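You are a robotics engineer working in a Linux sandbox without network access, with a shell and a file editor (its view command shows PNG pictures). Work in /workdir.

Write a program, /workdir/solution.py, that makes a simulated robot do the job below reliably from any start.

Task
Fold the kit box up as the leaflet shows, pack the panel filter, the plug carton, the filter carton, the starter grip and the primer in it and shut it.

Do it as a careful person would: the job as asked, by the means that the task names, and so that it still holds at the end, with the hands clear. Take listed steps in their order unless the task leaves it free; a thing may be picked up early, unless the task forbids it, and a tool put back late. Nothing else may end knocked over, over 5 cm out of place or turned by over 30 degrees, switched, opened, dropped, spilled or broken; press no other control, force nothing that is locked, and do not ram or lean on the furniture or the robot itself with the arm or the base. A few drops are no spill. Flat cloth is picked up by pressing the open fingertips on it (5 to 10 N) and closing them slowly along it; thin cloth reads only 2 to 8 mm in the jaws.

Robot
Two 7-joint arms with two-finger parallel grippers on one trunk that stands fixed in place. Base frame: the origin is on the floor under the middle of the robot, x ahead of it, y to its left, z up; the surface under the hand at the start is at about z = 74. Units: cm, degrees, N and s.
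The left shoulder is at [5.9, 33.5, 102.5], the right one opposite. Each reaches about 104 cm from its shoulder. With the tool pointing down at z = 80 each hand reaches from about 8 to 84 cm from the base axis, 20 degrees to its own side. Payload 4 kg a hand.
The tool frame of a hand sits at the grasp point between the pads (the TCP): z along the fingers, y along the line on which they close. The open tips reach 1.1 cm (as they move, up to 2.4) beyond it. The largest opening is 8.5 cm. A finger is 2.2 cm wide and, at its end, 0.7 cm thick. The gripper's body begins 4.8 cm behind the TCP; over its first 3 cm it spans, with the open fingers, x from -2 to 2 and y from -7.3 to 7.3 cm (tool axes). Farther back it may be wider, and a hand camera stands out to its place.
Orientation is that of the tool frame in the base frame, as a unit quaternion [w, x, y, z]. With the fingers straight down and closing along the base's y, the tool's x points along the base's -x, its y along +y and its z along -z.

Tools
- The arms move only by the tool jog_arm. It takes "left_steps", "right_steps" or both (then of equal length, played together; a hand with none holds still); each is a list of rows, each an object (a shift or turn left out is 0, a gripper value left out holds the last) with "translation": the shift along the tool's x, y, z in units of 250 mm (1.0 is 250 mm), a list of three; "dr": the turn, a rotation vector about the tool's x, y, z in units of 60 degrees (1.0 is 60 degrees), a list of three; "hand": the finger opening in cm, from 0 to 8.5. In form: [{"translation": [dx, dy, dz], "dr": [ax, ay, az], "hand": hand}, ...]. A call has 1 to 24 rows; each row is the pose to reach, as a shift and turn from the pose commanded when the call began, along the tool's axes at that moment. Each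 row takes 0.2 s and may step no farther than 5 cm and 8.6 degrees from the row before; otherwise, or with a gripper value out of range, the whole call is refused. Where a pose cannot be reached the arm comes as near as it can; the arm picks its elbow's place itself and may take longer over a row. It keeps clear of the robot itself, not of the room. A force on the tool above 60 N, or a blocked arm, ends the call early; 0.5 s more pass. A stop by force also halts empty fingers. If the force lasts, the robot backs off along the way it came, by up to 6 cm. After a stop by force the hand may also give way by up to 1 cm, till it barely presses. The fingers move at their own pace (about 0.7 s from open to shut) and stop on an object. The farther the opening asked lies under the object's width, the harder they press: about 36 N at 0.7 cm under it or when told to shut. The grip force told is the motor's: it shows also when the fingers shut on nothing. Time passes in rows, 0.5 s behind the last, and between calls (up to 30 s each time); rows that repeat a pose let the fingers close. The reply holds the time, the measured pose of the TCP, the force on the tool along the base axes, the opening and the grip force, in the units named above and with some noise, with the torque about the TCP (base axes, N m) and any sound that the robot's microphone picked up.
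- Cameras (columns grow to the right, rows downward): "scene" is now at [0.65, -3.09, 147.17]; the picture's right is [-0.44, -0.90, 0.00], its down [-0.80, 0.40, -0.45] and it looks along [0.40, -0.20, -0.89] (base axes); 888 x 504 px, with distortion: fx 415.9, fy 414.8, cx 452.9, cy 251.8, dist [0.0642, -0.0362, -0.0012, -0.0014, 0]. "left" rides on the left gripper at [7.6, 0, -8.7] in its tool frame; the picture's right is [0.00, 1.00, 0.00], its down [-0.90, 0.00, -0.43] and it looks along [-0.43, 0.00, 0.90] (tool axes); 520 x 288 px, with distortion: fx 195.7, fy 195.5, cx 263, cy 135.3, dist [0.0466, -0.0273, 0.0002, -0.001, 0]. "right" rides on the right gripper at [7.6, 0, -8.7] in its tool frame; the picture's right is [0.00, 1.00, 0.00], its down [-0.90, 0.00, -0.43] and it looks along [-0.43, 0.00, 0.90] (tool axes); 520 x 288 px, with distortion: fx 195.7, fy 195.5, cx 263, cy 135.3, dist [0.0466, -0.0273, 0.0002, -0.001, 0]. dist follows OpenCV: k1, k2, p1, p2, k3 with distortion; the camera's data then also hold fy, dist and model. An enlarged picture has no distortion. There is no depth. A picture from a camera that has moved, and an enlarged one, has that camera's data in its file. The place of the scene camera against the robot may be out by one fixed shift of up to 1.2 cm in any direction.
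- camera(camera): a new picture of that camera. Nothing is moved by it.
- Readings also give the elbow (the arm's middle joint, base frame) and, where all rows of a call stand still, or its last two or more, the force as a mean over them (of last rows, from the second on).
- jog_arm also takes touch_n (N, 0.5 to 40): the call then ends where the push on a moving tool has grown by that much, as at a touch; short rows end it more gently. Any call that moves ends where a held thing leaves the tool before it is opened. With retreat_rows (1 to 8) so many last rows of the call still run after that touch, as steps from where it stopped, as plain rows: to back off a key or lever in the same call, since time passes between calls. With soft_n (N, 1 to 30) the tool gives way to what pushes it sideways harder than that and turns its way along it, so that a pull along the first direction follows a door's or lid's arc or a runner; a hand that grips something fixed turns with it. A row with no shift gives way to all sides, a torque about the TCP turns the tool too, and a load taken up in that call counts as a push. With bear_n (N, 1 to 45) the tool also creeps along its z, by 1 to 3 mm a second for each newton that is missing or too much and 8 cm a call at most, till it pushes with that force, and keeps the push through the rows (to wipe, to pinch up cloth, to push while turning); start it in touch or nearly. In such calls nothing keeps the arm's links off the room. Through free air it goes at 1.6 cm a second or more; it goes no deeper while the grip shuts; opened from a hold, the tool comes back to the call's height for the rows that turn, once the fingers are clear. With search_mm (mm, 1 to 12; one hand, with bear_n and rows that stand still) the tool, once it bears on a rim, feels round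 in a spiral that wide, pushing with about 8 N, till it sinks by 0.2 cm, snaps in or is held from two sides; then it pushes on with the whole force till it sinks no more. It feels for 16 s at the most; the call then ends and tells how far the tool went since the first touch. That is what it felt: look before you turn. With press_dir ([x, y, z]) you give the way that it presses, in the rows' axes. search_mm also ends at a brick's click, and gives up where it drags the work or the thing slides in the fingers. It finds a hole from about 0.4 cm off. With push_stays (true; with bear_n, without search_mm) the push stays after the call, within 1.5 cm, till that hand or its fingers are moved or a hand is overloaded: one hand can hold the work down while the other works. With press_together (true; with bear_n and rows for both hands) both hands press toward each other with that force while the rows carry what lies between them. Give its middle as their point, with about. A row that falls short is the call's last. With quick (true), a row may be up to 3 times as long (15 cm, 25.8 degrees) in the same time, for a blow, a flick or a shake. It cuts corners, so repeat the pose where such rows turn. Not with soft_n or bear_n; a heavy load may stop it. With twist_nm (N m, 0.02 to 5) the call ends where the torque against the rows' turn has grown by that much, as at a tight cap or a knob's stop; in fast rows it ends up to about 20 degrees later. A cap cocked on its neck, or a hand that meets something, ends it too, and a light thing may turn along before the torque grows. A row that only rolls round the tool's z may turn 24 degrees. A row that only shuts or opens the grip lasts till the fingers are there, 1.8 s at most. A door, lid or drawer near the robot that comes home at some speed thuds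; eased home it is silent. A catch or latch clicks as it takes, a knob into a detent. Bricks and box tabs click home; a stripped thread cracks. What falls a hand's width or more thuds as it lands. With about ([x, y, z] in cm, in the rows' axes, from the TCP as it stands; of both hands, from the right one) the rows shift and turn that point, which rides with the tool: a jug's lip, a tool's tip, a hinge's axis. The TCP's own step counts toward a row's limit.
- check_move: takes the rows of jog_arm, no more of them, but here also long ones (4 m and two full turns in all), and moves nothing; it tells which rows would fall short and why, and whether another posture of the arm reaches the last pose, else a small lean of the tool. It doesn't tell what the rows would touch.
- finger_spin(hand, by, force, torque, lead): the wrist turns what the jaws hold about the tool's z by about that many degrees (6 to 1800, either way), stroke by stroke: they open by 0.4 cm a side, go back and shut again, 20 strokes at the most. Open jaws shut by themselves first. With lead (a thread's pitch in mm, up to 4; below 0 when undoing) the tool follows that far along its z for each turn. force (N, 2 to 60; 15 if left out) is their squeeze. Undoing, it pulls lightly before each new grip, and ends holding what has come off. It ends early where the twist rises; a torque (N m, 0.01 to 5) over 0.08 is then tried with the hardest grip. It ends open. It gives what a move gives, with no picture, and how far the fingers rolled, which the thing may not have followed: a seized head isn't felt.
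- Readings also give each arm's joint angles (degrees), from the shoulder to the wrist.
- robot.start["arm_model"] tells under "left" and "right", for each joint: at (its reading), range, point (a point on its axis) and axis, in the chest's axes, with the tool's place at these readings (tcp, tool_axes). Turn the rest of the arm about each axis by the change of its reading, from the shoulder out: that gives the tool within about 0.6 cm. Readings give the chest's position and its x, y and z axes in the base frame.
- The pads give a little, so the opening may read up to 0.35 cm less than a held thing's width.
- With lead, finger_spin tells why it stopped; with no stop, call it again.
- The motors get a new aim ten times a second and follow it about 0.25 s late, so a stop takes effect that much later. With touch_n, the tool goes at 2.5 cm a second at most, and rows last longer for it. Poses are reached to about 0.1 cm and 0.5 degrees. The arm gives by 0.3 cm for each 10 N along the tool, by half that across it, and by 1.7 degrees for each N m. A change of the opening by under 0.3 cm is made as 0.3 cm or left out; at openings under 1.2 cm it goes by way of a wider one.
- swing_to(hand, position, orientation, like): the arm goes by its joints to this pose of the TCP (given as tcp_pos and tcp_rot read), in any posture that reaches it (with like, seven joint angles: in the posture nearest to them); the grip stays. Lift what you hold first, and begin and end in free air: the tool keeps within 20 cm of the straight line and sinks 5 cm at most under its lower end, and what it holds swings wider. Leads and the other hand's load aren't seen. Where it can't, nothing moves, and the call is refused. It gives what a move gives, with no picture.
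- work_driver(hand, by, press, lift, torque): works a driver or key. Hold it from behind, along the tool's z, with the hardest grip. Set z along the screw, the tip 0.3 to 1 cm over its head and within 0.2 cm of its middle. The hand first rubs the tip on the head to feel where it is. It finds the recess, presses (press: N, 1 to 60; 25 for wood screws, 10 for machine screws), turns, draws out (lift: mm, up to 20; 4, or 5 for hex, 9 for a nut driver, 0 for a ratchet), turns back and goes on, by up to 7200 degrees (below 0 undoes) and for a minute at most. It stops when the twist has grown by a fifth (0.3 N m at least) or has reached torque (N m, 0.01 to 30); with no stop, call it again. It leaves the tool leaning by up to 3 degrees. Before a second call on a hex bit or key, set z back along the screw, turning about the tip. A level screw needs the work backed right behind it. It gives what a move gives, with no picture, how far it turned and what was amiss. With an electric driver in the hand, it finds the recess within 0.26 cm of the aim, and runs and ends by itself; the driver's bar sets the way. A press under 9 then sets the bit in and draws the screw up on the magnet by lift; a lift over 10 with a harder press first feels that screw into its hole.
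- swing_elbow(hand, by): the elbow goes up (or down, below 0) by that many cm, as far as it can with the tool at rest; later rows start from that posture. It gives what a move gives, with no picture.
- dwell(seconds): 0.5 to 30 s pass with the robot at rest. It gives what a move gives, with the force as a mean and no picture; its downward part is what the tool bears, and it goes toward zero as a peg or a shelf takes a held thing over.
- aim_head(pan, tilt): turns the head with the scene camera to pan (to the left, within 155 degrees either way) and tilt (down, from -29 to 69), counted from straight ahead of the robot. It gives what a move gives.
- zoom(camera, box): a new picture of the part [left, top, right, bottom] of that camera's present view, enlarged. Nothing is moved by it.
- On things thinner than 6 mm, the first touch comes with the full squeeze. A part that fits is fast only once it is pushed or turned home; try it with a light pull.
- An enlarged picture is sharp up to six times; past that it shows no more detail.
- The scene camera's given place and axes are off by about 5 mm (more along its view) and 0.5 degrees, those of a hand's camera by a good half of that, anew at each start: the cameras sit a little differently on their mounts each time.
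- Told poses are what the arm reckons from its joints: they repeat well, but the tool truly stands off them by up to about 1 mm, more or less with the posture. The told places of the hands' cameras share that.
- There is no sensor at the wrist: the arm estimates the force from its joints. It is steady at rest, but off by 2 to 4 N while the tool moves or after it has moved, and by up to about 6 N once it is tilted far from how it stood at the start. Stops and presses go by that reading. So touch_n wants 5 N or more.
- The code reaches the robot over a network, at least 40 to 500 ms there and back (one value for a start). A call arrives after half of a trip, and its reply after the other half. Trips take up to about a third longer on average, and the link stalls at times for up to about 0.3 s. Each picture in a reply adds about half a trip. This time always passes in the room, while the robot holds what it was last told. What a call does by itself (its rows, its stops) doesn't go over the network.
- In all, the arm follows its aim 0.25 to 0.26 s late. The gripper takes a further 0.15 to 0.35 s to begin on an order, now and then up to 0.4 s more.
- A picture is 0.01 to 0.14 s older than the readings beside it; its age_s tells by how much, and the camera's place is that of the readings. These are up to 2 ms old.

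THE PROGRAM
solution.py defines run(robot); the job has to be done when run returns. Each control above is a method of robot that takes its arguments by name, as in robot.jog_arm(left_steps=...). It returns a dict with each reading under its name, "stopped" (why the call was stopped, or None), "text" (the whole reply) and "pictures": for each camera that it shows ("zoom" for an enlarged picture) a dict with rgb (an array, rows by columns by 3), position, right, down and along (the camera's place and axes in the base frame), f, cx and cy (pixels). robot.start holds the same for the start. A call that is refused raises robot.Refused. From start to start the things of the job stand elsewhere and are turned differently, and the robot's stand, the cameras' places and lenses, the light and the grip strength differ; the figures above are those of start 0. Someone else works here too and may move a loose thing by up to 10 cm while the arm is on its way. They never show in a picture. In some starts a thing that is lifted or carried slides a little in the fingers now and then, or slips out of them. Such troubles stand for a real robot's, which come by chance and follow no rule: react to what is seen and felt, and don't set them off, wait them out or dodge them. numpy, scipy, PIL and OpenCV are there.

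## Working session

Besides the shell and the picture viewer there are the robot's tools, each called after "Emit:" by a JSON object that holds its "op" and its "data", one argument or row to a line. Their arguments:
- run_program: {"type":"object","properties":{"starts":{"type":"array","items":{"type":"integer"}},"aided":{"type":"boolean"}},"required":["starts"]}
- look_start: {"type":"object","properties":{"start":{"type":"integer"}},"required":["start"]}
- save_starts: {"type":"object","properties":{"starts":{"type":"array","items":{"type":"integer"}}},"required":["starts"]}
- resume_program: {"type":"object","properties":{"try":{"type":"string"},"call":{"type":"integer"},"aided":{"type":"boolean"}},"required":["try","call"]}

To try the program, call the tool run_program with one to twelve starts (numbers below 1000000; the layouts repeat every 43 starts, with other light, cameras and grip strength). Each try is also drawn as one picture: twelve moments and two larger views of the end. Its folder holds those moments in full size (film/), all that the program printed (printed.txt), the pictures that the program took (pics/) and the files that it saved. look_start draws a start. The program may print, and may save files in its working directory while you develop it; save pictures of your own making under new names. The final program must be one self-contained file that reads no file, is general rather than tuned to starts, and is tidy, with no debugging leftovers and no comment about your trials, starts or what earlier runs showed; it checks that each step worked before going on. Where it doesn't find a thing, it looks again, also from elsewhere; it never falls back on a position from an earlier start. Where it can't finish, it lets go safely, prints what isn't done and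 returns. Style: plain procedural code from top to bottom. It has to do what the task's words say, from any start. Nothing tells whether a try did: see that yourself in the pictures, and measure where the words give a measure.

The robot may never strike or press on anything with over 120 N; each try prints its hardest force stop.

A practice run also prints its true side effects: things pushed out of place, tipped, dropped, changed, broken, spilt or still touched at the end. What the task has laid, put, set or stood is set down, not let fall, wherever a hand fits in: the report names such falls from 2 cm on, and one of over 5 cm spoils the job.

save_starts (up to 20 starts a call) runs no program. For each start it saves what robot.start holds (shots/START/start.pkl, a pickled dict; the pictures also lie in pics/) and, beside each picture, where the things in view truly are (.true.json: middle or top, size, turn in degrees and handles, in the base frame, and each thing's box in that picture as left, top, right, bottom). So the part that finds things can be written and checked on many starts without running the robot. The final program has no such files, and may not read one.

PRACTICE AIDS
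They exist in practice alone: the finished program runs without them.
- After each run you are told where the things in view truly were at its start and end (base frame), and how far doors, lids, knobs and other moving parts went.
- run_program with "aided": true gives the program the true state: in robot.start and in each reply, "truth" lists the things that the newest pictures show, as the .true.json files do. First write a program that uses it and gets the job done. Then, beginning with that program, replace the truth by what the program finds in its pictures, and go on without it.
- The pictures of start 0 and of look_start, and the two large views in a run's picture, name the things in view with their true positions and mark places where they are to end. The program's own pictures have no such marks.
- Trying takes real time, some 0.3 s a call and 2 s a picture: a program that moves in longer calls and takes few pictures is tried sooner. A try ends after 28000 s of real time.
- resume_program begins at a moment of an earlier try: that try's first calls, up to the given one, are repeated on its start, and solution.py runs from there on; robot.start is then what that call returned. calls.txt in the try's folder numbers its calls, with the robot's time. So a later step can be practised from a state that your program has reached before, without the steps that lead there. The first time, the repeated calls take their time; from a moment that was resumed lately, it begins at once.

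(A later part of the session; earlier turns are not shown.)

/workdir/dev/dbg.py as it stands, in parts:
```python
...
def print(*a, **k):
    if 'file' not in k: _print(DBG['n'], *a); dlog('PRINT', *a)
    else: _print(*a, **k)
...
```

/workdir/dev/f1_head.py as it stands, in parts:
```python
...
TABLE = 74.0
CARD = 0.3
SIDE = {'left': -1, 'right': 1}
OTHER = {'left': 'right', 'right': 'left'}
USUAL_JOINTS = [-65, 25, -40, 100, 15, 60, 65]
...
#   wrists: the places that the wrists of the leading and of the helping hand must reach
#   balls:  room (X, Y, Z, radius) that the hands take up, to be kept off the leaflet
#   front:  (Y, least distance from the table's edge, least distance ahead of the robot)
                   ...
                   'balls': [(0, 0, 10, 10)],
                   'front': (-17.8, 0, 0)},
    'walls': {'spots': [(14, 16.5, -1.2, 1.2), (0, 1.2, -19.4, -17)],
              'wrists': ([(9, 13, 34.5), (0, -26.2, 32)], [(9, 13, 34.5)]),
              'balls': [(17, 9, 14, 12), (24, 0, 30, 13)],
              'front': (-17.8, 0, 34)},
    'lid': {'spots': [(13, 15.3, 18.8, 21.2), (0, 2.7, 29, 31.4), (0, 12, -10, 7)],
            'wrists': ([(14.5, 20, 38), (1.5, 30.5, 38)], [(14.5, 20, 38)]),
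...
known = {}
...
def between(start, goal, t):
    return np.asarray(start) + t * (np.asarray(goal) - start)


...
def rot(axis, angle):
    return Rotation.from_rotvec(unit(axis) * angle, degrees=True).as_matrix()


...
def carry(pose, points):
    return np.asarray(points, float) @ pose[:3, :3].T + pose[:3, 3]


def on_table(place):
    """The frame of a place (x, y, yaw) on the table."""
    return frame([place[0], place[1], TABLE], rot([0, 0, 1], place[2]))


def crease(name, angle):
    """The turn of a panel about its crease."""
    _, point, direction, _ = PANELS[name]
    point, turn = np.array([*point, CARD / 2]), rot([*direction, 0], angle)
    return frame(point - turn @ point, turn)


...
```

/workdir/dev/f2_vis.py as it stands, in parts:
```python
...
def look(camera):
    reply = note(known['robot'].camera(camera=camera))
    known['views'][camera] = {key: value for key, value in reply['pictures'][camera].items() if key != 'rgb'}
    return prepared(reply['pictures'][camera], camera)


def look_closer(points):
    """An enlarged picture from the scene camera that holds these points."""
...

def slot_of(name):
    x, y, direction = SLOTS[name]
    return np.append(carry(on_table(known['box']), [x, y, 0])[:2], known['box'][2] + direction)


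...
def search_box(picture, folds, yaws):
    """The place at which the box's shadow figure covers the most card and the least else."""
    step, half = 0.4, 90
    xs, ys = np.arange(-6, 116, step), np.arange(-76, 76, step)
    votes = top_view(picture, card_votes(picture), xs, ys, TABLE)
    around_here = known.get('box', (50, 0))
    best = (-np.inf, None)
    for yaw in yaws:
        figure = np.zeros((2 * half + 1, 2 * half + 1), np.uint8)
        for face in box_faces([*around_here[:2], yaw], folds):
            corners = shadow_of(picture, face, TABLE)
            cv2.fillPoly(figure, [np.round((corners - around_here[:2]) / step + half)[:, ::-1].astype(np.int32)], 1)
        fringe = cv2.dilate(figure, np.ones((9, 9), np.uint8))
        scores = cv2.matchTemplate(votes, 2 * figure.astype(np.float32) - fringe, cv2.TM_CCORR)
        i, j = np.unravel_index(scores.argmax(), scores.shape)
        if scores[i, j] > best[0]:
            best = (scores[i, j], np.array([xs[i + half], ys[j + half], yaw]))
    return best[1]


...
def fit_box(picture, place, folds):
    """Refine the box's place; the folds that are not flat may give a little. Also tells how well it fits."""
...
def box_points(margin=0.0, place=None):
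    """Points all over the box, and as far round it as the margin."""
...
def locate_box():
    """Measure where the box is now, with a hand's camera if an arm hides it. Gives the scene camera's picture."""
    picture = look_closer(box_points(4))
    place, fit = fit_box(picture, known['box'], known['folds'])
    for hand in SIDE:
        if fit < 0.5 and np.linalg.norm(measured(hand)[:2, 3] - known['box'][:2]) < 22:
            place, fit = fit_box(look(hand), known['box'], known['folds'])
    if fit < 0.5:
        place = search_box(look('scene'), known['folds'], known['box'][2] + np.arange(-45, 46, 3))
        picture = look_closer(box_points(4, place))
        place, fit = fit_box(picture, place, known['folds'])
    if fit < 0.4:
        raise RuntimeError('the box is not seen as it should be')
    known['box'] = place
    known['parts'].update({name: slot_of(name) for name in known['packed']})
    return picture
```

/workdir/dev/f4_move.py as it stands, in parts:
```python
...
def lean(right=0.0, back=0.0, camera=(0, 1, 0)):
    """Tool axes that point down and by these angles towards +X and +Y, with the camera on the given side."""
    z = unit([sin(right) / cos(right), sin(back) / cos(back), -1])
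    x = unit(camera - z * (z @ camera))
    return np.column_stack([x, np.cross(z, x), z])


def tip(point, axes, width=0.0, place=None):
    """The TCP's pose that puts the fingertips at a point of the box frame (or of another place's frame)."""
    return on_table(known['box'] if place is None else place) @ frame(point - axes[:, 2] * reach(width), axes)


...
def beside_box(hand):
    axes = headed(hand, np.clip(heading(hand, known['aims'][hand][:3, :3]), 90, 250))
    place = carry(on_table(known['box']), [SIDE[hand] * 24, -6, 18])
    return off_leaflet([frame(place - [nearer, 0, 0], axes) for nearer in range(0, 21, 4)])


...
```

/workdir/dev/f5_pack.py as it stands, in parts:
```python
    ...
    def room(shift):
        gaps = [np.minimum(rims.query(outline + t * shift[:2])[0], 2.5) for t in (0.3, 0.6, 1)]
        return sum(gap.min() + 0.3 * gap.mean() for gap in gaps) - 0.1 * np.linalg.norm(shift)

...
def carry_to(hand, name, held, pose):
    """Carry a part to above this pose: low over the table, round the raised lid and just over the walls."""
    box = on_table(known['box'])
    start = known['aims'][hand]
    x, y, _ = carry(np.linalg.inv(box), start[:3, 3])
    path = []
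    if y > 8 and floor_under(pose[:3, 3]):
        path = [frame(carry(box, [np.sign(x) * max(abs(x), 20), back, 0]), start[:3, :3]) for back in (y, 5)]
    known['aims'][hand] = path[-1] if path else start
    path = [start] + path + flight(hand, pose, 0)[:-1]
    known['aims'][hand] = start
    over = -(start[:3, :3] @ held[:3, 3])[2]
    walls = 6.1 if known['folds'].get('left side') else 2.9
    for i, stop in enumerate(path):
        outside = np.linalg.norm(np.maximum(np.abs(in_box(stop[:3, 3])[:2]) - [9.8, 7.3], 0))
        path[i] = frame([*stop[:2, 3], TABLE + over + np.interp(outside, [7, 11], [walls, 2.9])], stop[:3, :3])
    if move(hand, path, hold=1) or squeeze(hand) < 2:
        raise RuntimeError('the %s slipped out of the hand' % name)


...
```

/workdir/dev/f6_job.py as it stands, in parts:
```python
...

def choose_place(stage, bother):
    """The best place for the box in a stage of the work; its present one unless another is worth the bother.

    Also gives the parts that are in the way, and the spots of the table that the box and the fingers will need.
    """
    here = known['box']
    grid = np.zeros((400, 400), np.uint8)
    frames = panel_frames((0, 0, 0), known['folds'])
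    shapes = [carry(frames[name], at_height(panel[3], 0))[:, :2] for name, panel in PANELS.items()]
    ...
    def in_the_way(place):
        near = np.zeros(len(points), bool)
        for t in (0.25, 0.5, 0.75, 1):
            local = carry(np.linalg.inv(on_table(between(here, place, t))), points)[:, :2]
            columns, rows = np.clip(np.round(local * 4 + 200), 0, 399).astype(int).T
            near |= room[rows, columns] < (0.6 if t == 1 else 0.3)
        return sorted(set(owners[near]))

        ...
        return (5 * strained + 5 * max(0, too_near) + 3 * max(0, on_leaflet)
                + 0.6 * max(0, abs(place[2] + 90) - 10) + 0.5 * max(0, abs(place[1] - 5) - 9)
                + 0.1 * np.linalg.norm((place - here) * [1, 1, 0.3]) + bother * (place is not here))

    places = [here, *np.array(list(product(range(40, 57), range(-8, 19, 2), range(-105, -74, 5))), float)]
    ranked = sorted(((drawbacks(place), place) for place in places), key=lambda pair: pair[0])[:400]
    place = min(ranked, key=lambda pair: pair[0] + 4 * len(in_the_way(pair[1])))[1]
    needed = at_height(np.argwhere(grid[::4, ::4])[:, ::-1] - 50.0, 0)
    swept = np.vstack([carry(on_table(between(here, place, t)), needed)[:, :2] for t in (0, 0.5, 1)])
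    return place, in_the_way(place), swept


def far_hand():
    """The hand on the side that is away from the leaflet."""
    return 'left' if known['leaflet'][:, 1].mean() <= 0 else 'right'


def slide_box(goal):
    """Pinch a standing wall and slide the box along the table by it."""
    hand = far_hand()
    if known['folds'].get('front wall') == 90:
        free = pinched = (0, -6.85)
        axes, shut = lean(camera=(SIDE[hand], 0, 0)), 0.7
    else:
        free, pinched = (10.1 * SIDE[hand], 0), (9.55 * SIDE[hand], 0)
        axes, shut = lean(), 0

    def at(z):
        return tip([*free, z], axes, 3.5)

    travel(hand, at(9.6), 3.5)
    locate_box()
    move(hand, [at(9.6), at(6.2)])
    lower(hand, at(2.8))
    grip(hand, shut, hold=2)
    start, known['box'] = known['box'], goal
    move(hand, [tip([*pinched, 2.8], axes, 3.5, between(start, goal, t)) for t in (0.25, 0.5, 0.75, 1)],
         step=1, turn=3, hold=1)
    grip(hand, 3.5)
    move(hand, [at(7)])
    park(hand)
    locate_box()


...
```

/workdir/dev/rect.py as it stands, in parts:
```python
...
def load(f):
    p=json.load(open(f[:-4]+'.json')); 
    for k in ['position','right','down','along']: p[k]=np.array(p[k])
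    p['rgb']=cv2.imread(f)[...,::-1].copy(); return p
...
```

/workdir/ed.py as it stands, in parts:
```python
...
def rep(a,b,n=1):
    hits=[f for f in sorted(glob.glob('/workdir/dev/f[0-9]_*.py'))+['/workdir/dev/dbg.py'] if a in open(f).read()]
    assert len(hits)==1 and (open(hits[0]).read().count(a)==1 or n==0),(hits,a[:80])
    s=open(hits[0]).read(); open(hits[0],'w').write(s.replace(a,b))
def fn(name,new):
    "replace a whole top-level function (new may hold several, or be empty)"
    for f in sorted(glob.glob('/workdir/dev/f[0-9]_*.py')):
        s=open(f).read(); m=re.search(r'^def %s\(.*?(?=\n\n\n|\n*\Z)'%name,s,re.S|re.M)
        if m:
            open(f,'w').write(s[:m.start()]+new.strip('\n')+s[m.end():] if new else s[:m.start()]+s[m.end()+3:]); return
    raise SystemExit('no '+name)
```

Emit:
{"op": "run_program", "data": {
  "starts": [20,21,22,23,24,25],
  "aided": false
}}

```text
start 20: the program ran to its end; ended at 977 s after 441 calls; force stops 0; side effects: none; picture: runs/083_start20/film.png
truly, at the start (base frame, cm): kit box middle [41.5, 2.9, 74.1], turned -122.0 degrees; panel filter middle [63.0, 21.2, 75.0], turned 12.0 degrees; kit box inside top [41.6, 2.8, 74.3], turned -122.0 degrees; plug carton middle [42.8, 28.6, 75.1], turned 130.0 degrees; filter carton middle [46.3, -37.5, 75.1], turned 91.0 degrees; starter grip middle [31.6, -32.6, 74.9], turned 34.0 degrees; primer middle [32.2, 26.9, 75.1], turned 44.0 degrees; kit box right back ear middle [43.1, -12.4, 74.1], turned to 0.0 degrees (shut 90.0, open 0.0); kit box left front ear middle [39.8, 18.4, 74.1], turned to -0.0 degrees (shut 90.0, open 0.0); kit box right lid wing middle [51.6, -16.6, 74.1], turned to 0.0 degrees (shut 90.0, open 0.0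); kit box left side middle [48.0, 13.2, 74.1], turned to 0.0 degrees (shut 90.0, open 0.0); kit box right side middle [35.0, -7.3, 74.1], turned to 0.0 degrees (shut 90.0, open 0.0); kit box front wall middle [33.4, 8.1, 74.1], turned to -0.0 degrees (shut 90.0, open 0.0); kit box back wall middle [49.6, -2.2, 74.1], turned to -0.0 degrees (shut 90.0, open 0.0); kit box wall top middle [31.0, 9.6, 74.1], turned to -0.0 degrees (shut 90.0, open 0.0); kit box inner wall middle [28.7, 11.1, 74.1], turned to -0.0 degrees (shut 90.0, open 0.0)
truly, at the end (base frame, cm): kit box middle [44.2, -2.0, 74.1], turned -101.0 degrees; kit box inside top [44.3, -2.1, 74.3], turned -101.0 degrees; kit box right side middle [42.3, -11.5, 76.6], turned to 89.5 degrees (shut 90.0, open 0.0); kit box left side middle [46.0, 7.5, 76.6], turned to 89.5 degrees (shut 90.0, open 0.0); kit box right lid wing middle [42.8, -11.1, 77.0], turned to 90.6 degrees (shut 90.0, open 0.0); kit box left lid wing middle [46.4, 6.9, 77.0], turned to 89.9 degrees (shut 90.0, open 0.0); kit box left front ear middle [38.8, 5.9, 76.6], turned to 89.6 degrees (shut 90.0, open 0.0); kit box right front ear middle [36.1, -7.3, 76.6], turned to 89.6 degrees (shut 90.0, open 0.0); kit box right back ear middle [49.5, -10.2, 76.6], turned to 89.7 degrees (shut 90.0, open 0.0); kit box left back ear middle [52.2, 3.4, 76.6], turned to 89.7 degrees (shut 90.0, open 0.0); kit box wall top middle [37.5, -0.7, 79.2], turned to 74.0 degrees (shut 90.0, open 0.0); kit box lid middle [44.9, -2.2, 78.9], turned to 94.0 degrees (shut 90.0, open 0.0); kit box inner wall middle [37.8, -0.8, 76.8], turned to 104.8 degrees (shut 90.0, open 0.0); kit box lid flap middle [38.3, -0.9, 76.7], turned to 85.8 degrees (shut 90.0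, open 0.0); kit box front wall middle [37.1, -0.6, 76.6], turned to 89.7 degrees (shut 90.0, open 0.0); kit box back wall middle [51.3, -3.4, 76.6], turned to 87.5 degrees (shut 90.0, open 0.0)
truly, parts that move: kit box right back ear turns from 90 (shut) to 0 (open) degrees: 0 at the start, -39 to 158.4 on the way, 89.7 at the end; kit box left front ear turns from 90 (shut) to 0 (open) degrees: -0 at the start, -41.1 to 157.1 on the way, 89.6 at the end; kit box right lid wing turns from 90 (shut) to 0 (open) degrees: 0 at the start, 0 to 172 on the way, 90.6 at the end; kit box left side turns from 90 (shut) to 0 (open) degrees: 0 at the start, 0 to 150.7 on the way, 89.5 at the end; kit box right side turns from 90 (shut) to 0 (open) degrees: 0 at the start, 0 to 150.1 on the way, 89.5 at the end; kit box front wall turns from 90 (shut) to 0 (open) degrees: -0 at the start, -0 to 90.6 on the way, 89.7 at the end; kit box back wall turns from 90 (shut) to 0 (open) degrees: -0 at the start, -0 to 90.6 on the way, 87.5 at the end; kit box wall top turns from 90 (shut) to 0 (open) degrees: -0 at the start, -9.8 to 79.8 on the way, 74 at the end
Trouble on the way to roll the front wall in: the inner wall is not rolled in.
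The kit box is folded, packed and shut.

start 21: the program ran to its end; ended at 987 s after 405 calls; force stops 0; side effects: none; picture: runs/083_start21/film.png
truly, at the start (base frame, cm): kit box middle [59.1, -1.6, 74.1], turned -84.0 degrees; panel filter middle [53.7, 25.7, 75.0], turned 40.0 degrees; kit box inside top [59.2, -1.6, 74.3], turned -84.0 degrees; plug carton middle [40.0, 33.4, 75.1], turned -102.0 degrees; filter carton middle [62.3, -25.0, 75.1], turned -154.0 degrees; starter grip middle [41.6, -36.2, 74.9], turned -108.0 degrees; primer middle [37.0, 7.9, 75.1], turned 61.0 degrees; kit box right front ear middle [50.6, -14.6, 74.1], turned to -0.0 degrees (shut 90.0, open 0.0); kit box right side middle [60.3, -13.7, 74.1], turned to 0.0 degrees (shut 90.0, open 0.0); kit box wall top middle [46.7, -2.9, 74.1], turned to -0.0 degrees (shut 90.0, open 0.0); kit box front wall middle [49.5, -2.6, 74.1], turned to -0.0 degrees (shut 90.0, open 0.0); kit box inner wall middle [44.0, -3.2, 74.1], turned to -0.0 degrees (shut 90.0, open 0.0); kit box left side middle [57.8, 10.4, 74.1], turned to 0.0 degrees (shut 90.0, open 0.0); kit box right back ear middle [69.8, -12.7, 74.1], turned to 0.0 degrees (shut 90.0, open 0.0); kit box left front ear middle [48.1, 9.4, 74.1], turned to -0.0 degrees (shut 90.0, open 0.0); kit box left back ear middle [67.4, 11.4, 74.1], turned to 0.0 degrees (shut 90.0, open 0.0)
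truly, at the end (base frame, cm): kit box middle [44.3, -6.0, 74.1], turned -78.0 degrees; panel filter middle [42.0, -1.4, 75.3], turned 12.0 degrees; kit box inside top [44.5, -5.9, 74.3], turned -78.0 degrees; plug carton middle [48.7, -8.8, 75.4], turned -79.0 degrees; filter carton middle [44.2, -12.0, 75.4], turned -168.0 degrees; starter grip middle [43.4, -7.1, 75.2], turned -168.0 degrees; primer middle [47.3, -0.3, 75.4], turned -169.0 degrees; kit box left side middle [42.4, 3.5, 76.6], turned to 89.6 degrees (shut 90.0, open 0.0); kit box right side middle [46.3, -15.4, 76.6], turned to 89.6 degrees (shut 90.0, open 0.0); kit box left lid wing middle [43.0, 3.1, 77.0], turned to 90.9 degrees (shut 90.0, open 0.0); kit box right lid wing middle [46.6, -14.9, 77.0], turned to 90.3 degrees (shut 90.0, open 0.0); kit box left front ear middle [36.3, -0.7, 76.6], turned to 89.6 degrees (shut 90.0, open 0.0); kit box left back ear middle [49.7, 2.2, 76.6], turned to 89.7 degrees (shut 90.0, open 0.0); kit box right back ear middle [52.4, -11.4, 76.6], turned to 89.8 degrees (shut 90.0, open 0.0); kit box wall top middle [37.6, -7.3, 79.1], turned to 76.5 degrees (shut 90.0, open 0.0); kit box lid middle [45.0, -5.8, 78.8], turned to 94.4 degrees (shut 90.0, open 0.0)
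truly, parts that move: kit box right front ear turns from 90 (shut) to 0 (open) degrees: -0 at the start, -34 to 157.6 on the way, 89.6 at the end; kit box right side turns from 90 (shut) to 0 (open) degrees: 0 at the start, 0 to 148.8 on the way, 89.6 at the end; kit box wall top turns from 90 (shut) to 0 (open) degrees: -0 at the start, -0 to 80.2 on the way, 76.5 at the end; kit box front wall turns from 90 (shut) to 0 (open) degrees: -0 at the start, -0.1 to 90.7 on the way, 89.6 at the end; kit box inner wall turns from 90 (shut) to 0 (open) degrees: -0 at the start, -0 to 142.2 on the way, 102.5 at the end; kit box left side turns from 90 (shut) to 0 (open) degrees: 0 at the start, 0 to 150.2 on the way, 89.6 at the end; kit box right back ear turns from 90 (shut) to 0 (open) degrees: 0 at the start, -33.9 to 156.8 on the way, 89.8 at the end; kit box left front ear turns from 90 (shut) to 0 (open) degrees: -0 at the start, -39.6 to 156.9 on the way, 89.6 at the end
The kit box is folded, packed and shut.

start 22: the program ran to its end; ended at 176 s after 85 calls; force stops 0; side effects: none; picture: runs/083_start22/film.png
truly, at the start (base frame, cm): kit box middle [59.0, -6.1, 74.1], turned 95.0 degrees; panel filter middle [55.4, 29.9, 75.0], turned -156.0 degrees; kit box inside top [58.9, -6.1, 74.3], turned 95.0 degrees; plug carton middle [34.8, 15.2, 75.1], turned 26.0 degrees; filter carton middle [42.6, -27.6, 75.1], turned 56.0 degrees; starter grip middle [52.6, -28.5, 74.9], turned 95.0 degrees; primer middle [50.5, 22.2, 75.1], turned 140.0 degrees; kit box right back ear middle [48.5, 5.1, 74.1], turned to 0.0 degrees (shut 90.0, open 0.0); kit box right side middle [58.0, 5.9, 74.1], turned to 0.0 degrees (shut 90.0, open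 0.0); kit box left lid wing middle [41.0, -18.7, 74.1], turned to 0.0 degrees (shut 90.0, open 0.0); kit box left back ear middle [50.5, -19.0, 74.1], turned to 0.0 degrees (shut 90.0, open 0.0); kit box right lid wing middle [39.2, 3.3, 74.1], turned to 0.0 degrees (shut 90.0, open 0.0); kit box lid middle [40.4, -7.7, 74.1], turned to 0.0 degrees (shut 90.0, open 0.0); kit box back wall middle [49.4, -6.9, 74.1], turned to -0.0 degrees (shut 90.0, open 0.0); kit box lid flap middle [31.7, -8.4, 74.1], turned to 0.0 degrees (shut 90.0, open 0.0); kit box right front ear middle [67.7, 6.7, 74.1], turned to -0.0 degrees (shut 90.0, open 0.0)
truly, at the end (base frame, cm): kit box middle [58.3, -7.0, 74.2], turned 95.0 degrees; panel filter middle [55.4, 29.9, 75.0], turned -156.0 degrees; kit box inside top [58.2, -7.0, 74.3], turned 95.0 degrees; plug carton middle [34.8, 15.2, 75.1], turned 26.0 degrees; filter carton middle [42.6, -27.6, 75.1], turned 56.0 degrees; starter grip middle [52.6, -28.5, 74.9], turned 95.0 degrees; primer middle [50.5, 22.2, 75.1], turned 140.0 degrees; kit box left lid wing middle [40.3, -19.6, 74.2], turned to 0.0 degrees (shut 90.0, open 0.0); kit box left back ear middle [49.8, -19.9, 74.2], turned to 0.0 degrees (shut 90.0, open 0.0); kit box left side middle [59.3, -19.1, 74.2], turned to 0.0 degrees (shut 90.0, open 0.0)
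truly, parts that move: kit box right back ear turns from 90 (shut) to 0 (open) degrees: 0 at the start, 0 to 0 on the way, 0 at the end; kit box right side turns from 90 (shut) to 0 (open) degrees: 0 at the start, 0 to 0 on the way, 0 at the end; kit box left lid wing turns from 90 (shut) to 0 (open) degrees: 0 at the start, 0 to 0 on the way, 0 at the end; kit box left back ear turns from 90 (shut) to 0 (open) degrees: 0 at the start, 0 to 0 on the way, 0 at the end; kit box right lid wing turns from 90 (shut) to 0 (open) degrees: 0 at the start, 0 to 0 on the way, 0 at the end; kit box lid turns from 90 (shut) to 0 (open) degrees: 0 at the start, 0 to 0 on the way, 0 at the end; kit box back wall turns from 90 (shut) to 0 (open) degrees: -0 at the start, -0 to -0 on the way, 0 at the end; kit box lid flap turns from 90 (shut) to 0 (open) degrees: 0 at the start, 0 to 0 on the way, 0 at the end
Trouble on the way to fold the sides up: a pose is out of reach.
Trouble on the way to fold the sides up: a pose is out of reach.
Trouble on the way to fold the sides up: a pose is out of reach.
Trouble on the way to fold the sides up: a pose is out of reach.
Trouble on the way to fold the sides up: a pose is out of reach.
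Not done: fold the sides up; fold the ears in; roll the front wall in; fold the back wall; fold the wings and the flap; set the tray down; pack the panel filter; pack the plug carton; pack the filter carton; pack the starter grip; pack the primer; shut the lid.

start 23: the program ran to its end; ended at 123 s after 47 calls; force stops 0; side effects: none; picture: runs/083_start23/film.png
truly, at the start (base frame, cm): kit box middle [56.9, -7.0, 74.1], turned 67.0 degrees; panel filter middle [65.1, 21.3, 75.0], turned 100.0 degrees; kit box inside top [56.7, -7.0, 74.3], turned 67.0 degrees; plug carton middle [38.8, 24.4, 75.1], turned 124.0 degrees; filter carton middle [51.5, -33.9, 75.1], turned -70.0 degrees; starter grip middle [43.3, -43.2, 74.9], turned -171.0 degrees; primer middle [78.1, 5.2, 75.1], turned -50.0 degrees; kit box right lid wing middle [43.7, 10.6, 74.1], turned to 0.0 degrees (shut 90.0, open 0.0); kit box right back ear middle [52.8, 7.8, 74.1], turned to 0.0 degrees (shut 90.0, open 0.0); kit box left side middle [52.1, -18.2, 74.1], turned to 0.0 degrees (shut 90.0, open 0.0); kit box left back ear middle [43.3, -14.4, 74.1], turned to 0.0 degrees (shut 90.0, open 0.0); kit box left front ear middle [61.0, -22.0, 74.1], turned to -0.0 degrees (shut 90.0, open 0.0); kit box right side middle [61.6, 4.1, 74.1], turned to 0.0 degrees (shut 90.0, open 0.0); kit box lid middle [39.7, 0.3, 74.1], turned to -0.0 degrees (shut 90.0, open 0.0); kit box back wall middle [48.0, -3.2, 74.1], turned to -0.0 degrees (shut 90.0, open 0.0); kit box left lid wing middle [35.0, -9.7, 74.1], turned to 0.0 degrees (shut 90.0, open 0.0)
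truly, at the end (base frame, cm): kit box middle [56.9, -7.0, 74.1], turned 67.0 degrees; panel filter middle [65.1, 21.3, 75.0], turned 100.0 degrees; kit box inside top [56.7, -7.0, 74.3], turned 67.0 degrees; plug carton middle [38.8, 24.4, 75.1], turned 124.0 degrees; filter carton middle [51.5, -33.9, 75.1], turned -70.0 degrees; starter grip middle [43.3, -43.2, 74.9], turned -171.0 degrees; primer middle [78.1, 5.2, 75.1], turned -50.0 degrees
truly, parts that move: kit box right lid wing turns from 90 (shut) to 0 (open) degrees: 0 at the start, 0 to 0 on the way, 0 at the end; kit box right back ear turns from 90 (shut) to 0 (open) degrees: 0 at the start, 0 to 0 on the way, 0 at the end; kit box left side turns from 90 (shut) to 0 (open) degrees: 0 at the start, 0 to 0 on the way, 0 at the end; kit box left back ear turns from 90 (shut) to 0 (open) degrees: 0 at the start, 0 to 0 on the way, 0 at the end; kit box left front ear turns from 90 (shut) to 0 (open) degrees: -0 at the start, -0 to -0 on the way, -0 at the end; kit box right side turns from 90 (shut) to 0 (open) degrees: 0 at the start, 0 to 0 on the way, 0 at the end; kit box lid turns from 90 (shut) to 0 (open) degrees: -0 at the start, -0 to -0 on the way, -0 at the end; kit box back wall turns from 90 (shut) to 0 (open) degrees: -0 at the start, -0 to -0 on the way, -0 at the end
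Trouble on the way to fold the sides up: a pose is out of reach.
Trouble on the way to fold the sides up: a pose is out of reach.
Trouble on the way to fold the sides up: a pose is out of reach.
Trouble on the way to fold the sides up: a pose is out of reach.
Trouble on the way to fold the sides up: a pose is out of reach.
Not done: fold the sides up; fold the ears in; roll the front wall in; fold the back wall; fold the wings and the flap; set the tray down; pack the panel filter; pack the plug carton; pack the filter carton; pack the starter grip; pack the primer; shut the lid.

start 24: the program ran to its end; ended at 813 s after 415 calls; force stops 0; side effects: none; picture: runs/083_start24/film.png
truly, at the start (base frame, cm): kit box middle [44.9, -6.4, 74.1], turned -90.0 degrees; panel filter middle [25.0, 10.6, 75.0], turned -55.0 degrees; kit box inside top [45.1, -6.4, 74.3], turned -90.0 degrees; plug carton middle [61.4, 18.5, 75.1], turned -29.0 degrees; filter carton middle [47.5, -27.6, 75.1], turned -145.0 degrees; starter grip middle [35.4, -29.0, 74.9], turned -172.0 degrees; primer middle [24.5, 27.8, 75.1], turned 161.0 degrees; kit box left back ear middle [54.5, 5.7, 74.1], turned to 0.0 degrees (shut 90.0, open 0.0); kit box left side middle [44.9, 5.7, 74.1], turned to 0.0 degrees (shut 90.0, open 0.0); kit box left lid wing middle [63.9, 4.7, 74.1], turned to 0.0 degrees (shut 90.0, open 0.0); kit box right back ear middle [54.6, -18.4, 74.1], turned to 0.0 degrees (shut 90.0, open 0.0); kit box right side middle [45.0, -18.5, 74.1], turned to 0.0 degrees (shut 90.0, open 0.0); kit box left front ear middle [35.2, 5.7, 74.1], turned to -0.0 degrees (shut 90.0, open 0.0); kit box right lid wing middle [64.0, -17.4, 74.1],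 turned to 0.0 degrees (shut 90.0, open 0.0); kit box right front ear middle [35.2, -18.5, 74.1], turned to -0.0 degrees (shut 90.0, open 0.0); kit box back wall middle [54.6, -6.4, 74.1], turned to -0.0 degrees (shut 90.0, open 0.0)
truly, at the end (base frame, cm): kit box middle [45.1, -2.0, 74.1], turned -78.0 degrees; panel filter middle [42.8, 2.8, 75.3], turned 11.0 degrees; kit box inside top [45.3, -2.0, 74.3], turned -78.0 degrees; plug carton middle [49.3, -5.1, 75.4], turned -79.0 degrees; filter carton middle [44.8, -7.9, 75.4], turned -168.0 degrees; starter grip middle [43.9, -3.0, 75.2], turned -169.0 degrees; primer middle [48.1, 3.9, 75.4], turned 177.0 degrees; kit box left side middle [43.1, 7.5, 76.6], turned to 89.6 degrees (shut 90.0, open 0.0); kit box left lid wing middle [43.7, 7.1, 77.0], turned to 89.2 degrees (shut 90.0, open 0.0); kit box right side middle [47.0, -11.5, 76.6], turned to 89.6 degrees (shut 90.0, open 0.0); kit box right lid wing middle [47.4, -11.0, 77.0], turned to 88.6 degrees (shut 90.0, open 0.0); kit box left front ear middle [37.0, 3.2, 76.6], turned to 89.6 degrees (shut 90.0, open 0.0); kit box left back ear middle [50.4, 6.1, 76.6], turned to 89.8 degrees (shut 90.0, open 0.0); kit box right back ear middle [53.2, -7.4, 76.6], turned to 89.7 degrees (shut 90.0, open 0.0); kit box wall top middle [38.4, -3.4, 79.1], turned to 74.8 degrees (shut 90.0, open 0.0); kit box lid middle [45.8, -1.9, 78.8], turned to 94.3 degrees (shut 90.0, open 0.0)
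truly, parts that move: kit box left back ear turns from 90 (shut) to 0 (open) degrees: 0 at the start, -41.1 to 154.9 on the way, 89.8 at the end; kit box left side turns from 90 (shut) to 0 (open) degrees: 0 at the start, 0 to 150.8 on the way, 89.6 at the end; kit box left lid wing turns from 90 (shut) to 0 (open) degrees: 0 at the start, 0 to 169.8 on the way, 89.2 at the end; kit box right back ear turns from 90 (shut) to 0 (open) degrees: 0 at the start, -39.6 to 156.5 on the way, 89.7 at the end; kit box right side turns from 90 (shut) to 0 (open) degrees: 0 at the start, 0 to 150.3 on the way, 89.6 at the end; kit box left front ear turns from 90 (shut) to 0 (open) degrees: -0 at the start, -41.2 to 157.6 on the way, 89.6 at the end; kit box right lid wing turns from 90 (shut) to 0 (open) degrees: 0 at the start, 0 to 168.3 on the way, 88.6 at the end; kit box right front ear turns from 90 (shut) to 0 (open) degrees: -0 at the start, -39.6 to 156.7 on the way, 89.6 at the end
The kit box is folded, packed and shut.

start 25: the program ran to its end; ended at 177 s after 89 calls; force stops 0; side effects: none; picture: runs/083_start25/film.png
truly, at the start (base frame, cm): kit box middle [59.8, -7.9, 74.1], turned 80.0 degrees; panel filter middle [67.1, 20.2, 75.0], turned 56.0 degrees; kit box inside top [59.7, -7.9, 74.3], turned 80.0 degrees; plug carton middle [51.6, 24.1, 75.1], turned -126.0 degrees; filter carton middle [52.5, -28.7, 75.1], turned -54.0 degrees; starter grip middle [41.2, -28.0, 74.9], turned 124.0 degrees; primer middle [64.3, 11.1, 75.1], turned -69.0 degrees; kit box left back ear middle [48.3, -18.1, 74.1], turned to 0.0 degrees (shut 90.0, open 0.0); kit box left side middle [57.7, -19.8, 74.1], turned to 0.0 degrees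 (shut 90.0, open 0.0); kit box left lid wing middle [39.1, -15.4, 74.1], turned to 0.0 degrees (shut 90.0, open 0.0); kit box back wall middle [50.4, -6.2, 74.1], turned to -0.0 degrees (shut 90.0, open 0.0); kit box left front ear middle [67.3, -21.5, 74.1], turned to -0.0 degrees (shut 90.0, open 0.0); kit box right back ear middle [52.6, 5.7, 74.1], turned to 0.0 degrees (shut 90.0, open 0.0); kit box right lid wing middle [43.1, 6.4, 74.1], turned to 0.0 degrees (shut 90.0, open 0.0); kit box lid middle [41.4, -4.6, 74.1], turned to -0.0 degrees (shut 90.0, open 0.0); kit box right side middle [62.0, 4.0, 74.1], turned to 0.0 degrees (shut 90.0, open 0.0)
truly, at the end (base frame, cm): kit box middle [59.1, -8.7, 74.2], turned 80.0 degrees; panel filter middle [67.1, 20.2, 75.0], turned 56.0 degrees; kit box inside top [58.9, -8.7, 74.3], turned 80.0 degrees; plug carton middle [51.6, 24.1, 75.1], turned -126.0 degrees; filter carton middle [52.5, -28.7, 75.1], turned -54.0 degrees; starter grip middle [41.2, -28.0, 74.9], turned 124.0 degrees; primer middle [64.3, 11.1, 75.1], turned -69.0 degrees; kit box left back ear middle [47.5, -18.9, 74.2], turned to 0.0 degrees (shut 90.0, open 0.0); kit box left side middle [56.9, -20.6, 74.2], turned to 0.0 degrees (shut 90.0, open 0.0); kit box left lid wing middle [38.4, -16.2, 74.2], turned to 0.0 degrees (shut 90.0, open 0.0); kit box left front ear middle [66.5, -22.3, 74.2], turned to 0.0 degrees (shut 90.0, open 0.0)
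truly, parts that move: kit box left back ear turns from 90 (shut) to 0 (open) degrees: 0 at the start, 0 to 0 on the way, 0 at the end; kit box left side turns from 90 (shut) to 0 (open) degrees: 0 at the start, 0 to 0 on the way, 0 at the end; kit box left lid wing turns from 90 (shut) to 0 (open) degrees: 0 at the start, 0 to 0 on the way, 0 at the end; kit box back wall turns from 90 (shut) to 0 (open) degrees: -0 at the start, -0 to -0 on the way, 0 at the end; kit box left front ear turns from 90 (shut) to 0 (open) degrees: -0 at the start, -0 to -0 on the way, 0 at the end; kit box right back ear turns from 90 (shut) to 0 (open) degrees: 0 at the start, 0 to 0 on the way, 0 at the end; kit box right lid wing turns from 90 (shut) to 0 (open) degrees: 0 at the start, 0 to 0 on the way, 0 at the end; kit box lid turns from 90 (shut) to 0 (open) degrees: -0 at the start, -0 to -0 on the way, -0 at the end
Trouble on the way to fold the sides up: a pose is out of reach.
Trouble on the way to fold the sides up: a pose is out of reach.
Trouble on the way to fold the sides up: a pose is out of reach.
Trouble on the way to fold the sides up: a pose is out of reach.
Trouble on the way to fold the sides up: a pose is out of reach.
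Not done: fold the sides up; fold the ears in; roll the front wall in; fold the back wall; fold the wings and the flap; set the tray down; pack the panel filter; pack the plug carton; pack the filter carton; pack the starter grip; pack the primer; shut the lid.
```

View /workdir/runs/083_start23/film.png

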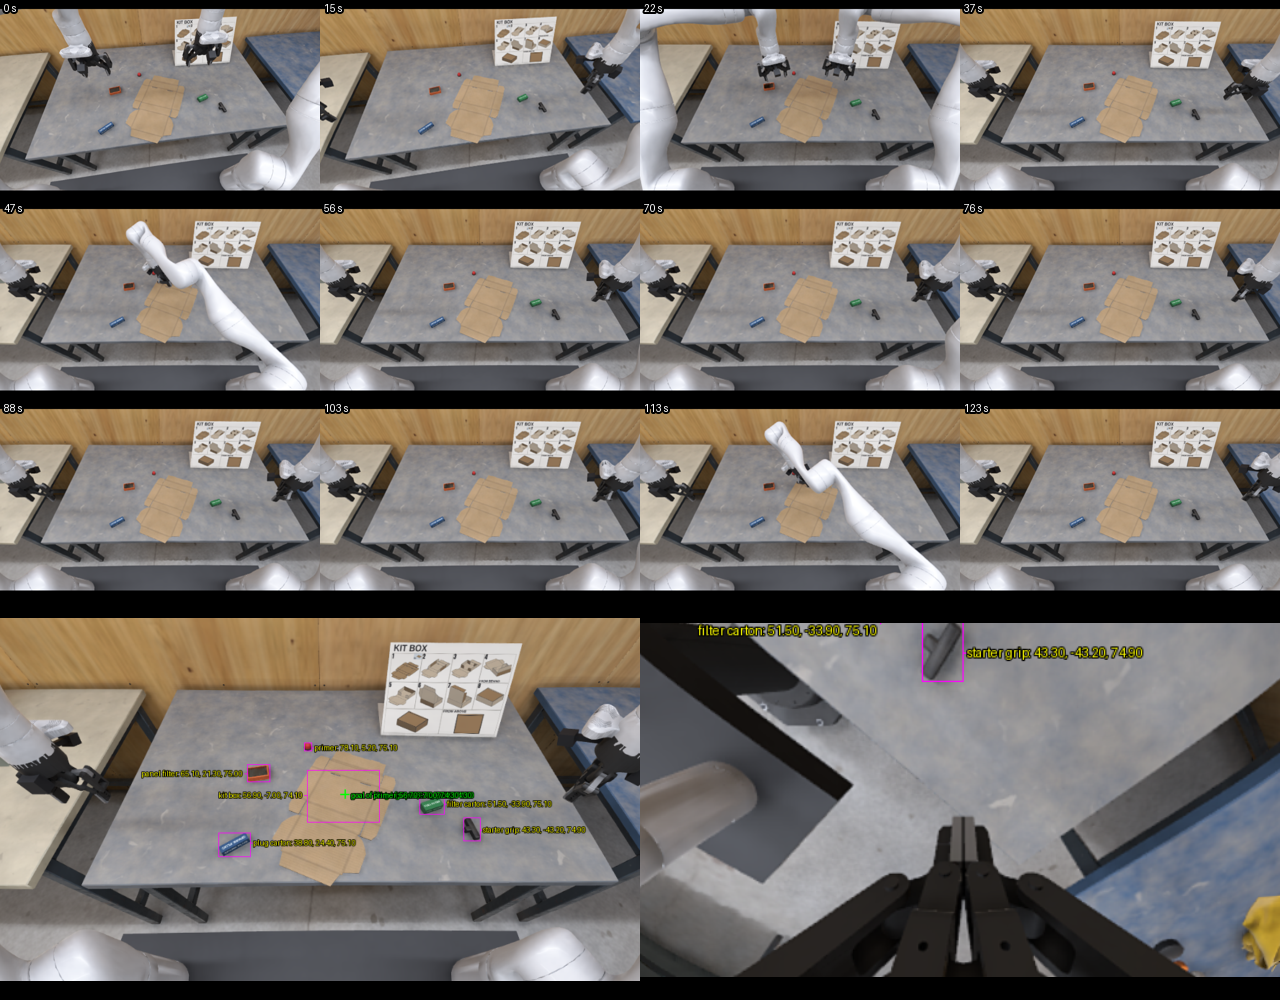

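```bash
cd /workdir; cp solution.py /tmp/solution_083.py; ls runs/083_start23 runs/083_start23/pics | head -40; head -30 runs/083_start23/calls.txt | cut -c1-200
```

```text
runs/083_start23:
calls.txt
film
film.png
pics
printed.txt
solution.py

runs/083_start23/pics:
000_left.json
000_left.png
000_right.json
000_right.png
000_scene.json
000_scene.png
007_scene.json
007_scene.png
008_zoom.json
008_zoom.png
011_left.json
011_left.png
012_right.json
012_right.png
016_left.json
016_left.png
017_right.json
017_right.png
020_scene.json
020_scene.png
022_scene.json
022_scene.png
023_zoom.json
023_zoom.png
030_scene.json
030_scene.png
031_zoom.json
031_zoom.png
040_scene.json
040_scene.png
041_zoom.json
1 2.3 s jog_arm
2 8.9 s swing_to
3 14.7 s swing_to
4 16.1 s aim_head
5 16.4 s camera
6 17.4 s zoom
7 22.4 s jog_arm
8 22.8 s camera
9 23.2 s camera
10 29.1 s jog_arm
11 30.5 s jog_arm
12 30.8 s camera
13 31.2 s camera
14 36.5 s jog_arm
15 36.9 s camera
16 40.0 s jog_arm
17 40.3 s camera
18 41.8 s zoom
19 47.1 s jog_arm
20 48.9 s jog_arm
21 53.4 s jog_arm
22 55.2 s jog_arm
23 55.5 s camera
24 57.1 s zoom
25 63.1 s jog_arm
26 65.0 s jog_arm
27 69.6 s jog_arm
28 73.4 s swing_to
29 75.3 s jog_arm
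30 75.6 s camera
```

```bash
cd /workdir && python3 - <<'E'
from ed import *
# stages
rep("""                   'front': (-17.8, 0, 0)},
""","""                   'front': (-17.8, 0, 0)},
    'turning': {'spots': [(0, 9, -19, 30.6)],
                'wrists': ([(0, 17, 36)], []),
                'balls': [(0, MIDDLE, 0, 28)],
                'front': (MIDDLE, 20, 46)},
""")
rep("CARD = 0.3\n","CARD = 0.3\nMIDDLE = 5.8  # Y of the flat blank's middle\n")
rep("#   balls:  room (X, Y, Z, radius) that the hands take up, to be kept off the leaflet",
    "#   balls:  room (X, Y, Z, radius) that the hands or the blank take up, to be kept off the leaflet")
rep('''def crease(name, angle):''','''def turned(place, by):
    """A place of the box, turned about the flat blank's middle."""
    x, y, _ = carry(on_table(place), [0, MIDDLE, 0] - rot([0, 0, 1], by) @ [0, MIDDLE, 0])
    return np.array([x, y, place[2] + by])


def crease(name, angle):''')
# vision
rep("best = (scores[i, j], np.array([xs[i + half], ys[j + half], yaw]))\n    return best[1]",
    "best = (scores[i, j], np.array([xs[i + half], ys[j + half], (yaw + 270) % 360 - 270]))\n    return best[1]")
rep('''    if fit < 0.5:
        place = search_box(look('scene'), known['folds'], known['box'][2] + np.arange(-45, 46, 3))
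        picture = look_closer(box_points(4, place))
        place, fit = fit_box(picture, place, known['folds'])
''','''    for span, enough in ((45, 0.5), (120, 0.4)):
        if fit < enough:
            place = search_box(look('scene'), known['folds'], known['box'][2] + np.arange(-span, span + 1, 3))
            picture = look_closer(box_points(4, place))
            place, fit = fit_box(picture, place, known['folds'])
''')
rep('''def slot_of(name):''','''def squared():
    """The box's axes that point most nearly to the robot's right, ahead and up."""
    return rot([0, 0, 1], -90 * round((known['box'][2] + 90) / 90))


def slot_of(name):''')
# moving
rep("place = carry(on_table(known['box']), [SIDE[hand] * 24, -6, 18])","place = carry(on_table(known['box']), squared() @ [SIDE[hand] * 24, -6, 18])")
rep("walls = 6.1 if known['folds'].get('left side') else 2.9","walls = 6.1 if any(known['folds'].values()) else 2.9")
# job
rep('''def choose_place(stage, bother):''','''def way_to(goal):
    """Places of the box on its way to a goal. A wide turn is made on the spot, after the shift."""
    turn = goal[2] - known['box'][2]
    wide = turn if abs(turn) > 50 else 0
    return ([between(known['box'], turned(goal, -wide), t) for t in (0.25, 0.5, 0.75, 1)]
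            + [turned(goal, by) for by in np.linspace(-wide, 0, 1 + int(abs(wide) / 9))[1:]])


def choose_place(stage, bother):''')
rep('''        for t in (0.25, 0.5, 0.75, 1):
            local = carry(np.linalg.inv(on_table(between(here, place, t))), points)[:, :2]
            columns, rows = np.clip(np.round(local * 4 + 200), 0, 399).astype(int).T
            near |= room[rows, columns] < (0.6 if t == 1 else 0.3)
''','''        for stop, least in [(stop, 0.3) for stop in way_to(place)] + [(place, 0.6)]:
            local = carry(np.linalg.inv(on_table(stop)), points)[:, :2]
            columns, rows = np.clip(np.round(local * 4 + 200), 0, 399).astype(int).T
            near |= room[rows, columns] < least
''')
rep("swept = np.vstack([carry(on_table(between(here, place, t)), needed)[:, :2] for t in (0, 0.5, 1)])",
    "swept = np.vstack([carry(on_table(stop), needed)[:, :2] for stop in (here, *way_to(place))])")
fn('slide_box','''def slide_box(goal):
    """Pinch a standing wall and slide the box along the table by it, as far as one turn of the wrist will do."""
    hand, way = far_hand(), [place for place in way_to(goal) if abs(place[2] - known['box'][2]) < 110]
    if known['folds'].get('front wall') == 90:
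        free = pinched = (0, -6.85)
        holds, shut = [(hand, lean(camera=(SIDE[hand], 0, 0)))], 0.7
    else:
        s = SIDE[hand if known['folds'].get(hand + ' side', 0) > 60 else OTHER[hand]]
        free, pinched = (10.1 * s, 0), (9.55 * s, 0)
        holds, shut = product((hand, OTHER[hand]), (lean(camera=squared()[:, 1] if squared()[1, 1] ** 2 > 0.5 else (0, 1, 0)),)), 0

    def at(z):
        return tip([*free, z], axes, 3.5)
''')
E
grep -n "def slide_box" -A22 dev/f6_job.py; cat ed.py; python3 - <<'E'
import pickle,glob
f=glob.glob('/workdir/shots/*/start.pkl')[0]; s=pickle.load(open(f,'rb'))
for h in ('left','right'): print(h,[j['range'] for j in s['arm_model'][h]['joints']] if 'joints' in s['arm_model'][h] else s['arm_model'][h])
E
```

```text
98:def slide_box(goal):
99-    """Pinch a standing wall and slide the box along the table by it, as far as one turn of the wrist will do."""
100-    hand, way = far_hand(), [place for place in way_to(goal) if abs(place[2] - known['box'][2]) < 110]
101-    if known['folds'].get('front wall') == 90:
102-        free = pinched = (0, -6.85)
103-        holds, shut = [(hand, lean(camera=(SIDE[hand], 0, 0)))], 0.7
104-    else:
105-        s = SIDE[hand if known['folds'].get(hand + ' side', 0) > 60 else OTHER[hand]]
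106-        free, pinched = (10.1 * s, 0), (9.55 * s, 0)
107-        holds, shut = product((hand, OTHER[hand]), (lean(camera=squared()[:, 1] if squared()[1, 1] ** 2 > 0.5 else (0, 1, 0)),)), 0
108-
109-    def at(z):
110-        return tip([*free, z], axes, 3.5)
111-
112-
113-def make_room(stage):
114-    """Bring the box to where the arms can do this stage, after setting aside the parts that are in the way."""
115-    bother = 1000 if stage == 'first side' else 1.5
116-    for _ in range(9):
117-        look_for_parts([name for name in PARTS if name not in known['packed']])
118-        locate_box()
119-        place, in_the_way, taken = choose_place(STAGES[stage], bother)
120-        if in_the_way:
import glob,re,sys
def rep(a,b,n=1):
    hits=[f for f in sorted(glob.glob('/workdir/dev/f[0-9]_*.py'))+['/workdir/dev/dbg.py'] if a in open(f).read()]
    assert len(hits)==1 and (open(hits[0]).read().count(a)==1 or n==0),(hits,a[:80])
    s=open(hits[0]).read(); open(hits[0],'w').write(s.replace(a,b))
def fn(name,new):
    "replace a whole top-level function (new may hold several, or be empty)"
    for f in sorted(glob.glob('/workdir/dev/f[0-9]_*.py')):
        s=open(f).read(); m=re.search(r'^def %s\(.*?(?=\n\n\n|\n*\Z)'%name,s,re.S|re.M)
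        if m:
            open(f,'w').write(s[:m.start()]+new.strip('\n')+s[m.end():] if new else s[:m.start()]+s[m.end()+3:]); return
    raise SystemExit('no '+name)
left {'at': [-33.55, 39.88, -64.1, 82.59, 35.9, 79.67, 148.52], 'range': [[-175.0, 175.0], [-126.0, 126.0], [-175.0, 175.0], [2.0, 145.0], [-175.0, 175.0], [-117.0, 117.0], [-175.0, 175.0]], 'point': [[6.0, 33.0, -12.84], [5.7, 33.45, 0.0], [16.59, 41.43, 16.15], [27.62, 48.41, 32.66], [44.89, 37.23, 29.3], [53.77, 31.77, 27.41], [53.77, 31.75, 10.66]], 'axis': [[0.0, 0.0, -1.0], [-0.5527, 0.8334, 0.0], [0.5343, 0.3544, 0.7674], [0.3338, 0.7456, -0.5767], [0.839, -0.5139, -0.1787], [0.5223, 0.8527, 0.0002], [0.0006, -0.0001, -1.0]], 'slides': [False, False, False, False, False, False, False], 'tcp': [53.78, 31.75, -3.54], 'tool_axes': [[-1.0, 0.0001, -0.0006], [0.0001, 1.0, -0.0001], [0.0006, -0.0001, -1.0]]}
right {'at': [-8.96, 30.18, -45.93, 76.72, 21.4, 81.8, 144.03], 'range': [[-175.0, 175.0], [-126.0, 126.0], [-175.0, 175.0], [2.0, 145.0], [-175.0, 175.0], [-117.0, 117.0], [-175.0, 175.0]], 'point': [[6.0, -33.0, -12.84], [5.92, -33.53, 0.0], [16.26, -35.81, 18.19], [26.39, -36.96, 36.6], [42.76, -24.33, 33.88], [51.24, -18.16, 32.38], [51.24, -18.14, 15.63]], 'axis': [[0.0, 0.0, 1.0], [0.1558, 0.9878, 0.0], [-0.4966, 0.0783, -0.8644], [-0.5051, 0.7838, 0.3612], [-0.801, -0.5816, 0.1418], [-0.5875, 0.8092, 0.0001], [-0.0006, -0.0006, 1.0]], 'slides': [False, False, False, False, False, False, False], 'tcp': [51.25, -18.13, 1.43], 'tool_axes': [[-1.0, -0.0002, -0.0006], [-0.0002, 1.0, 0.0006], [0.0006, 0.0006, -1.0]]}
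```

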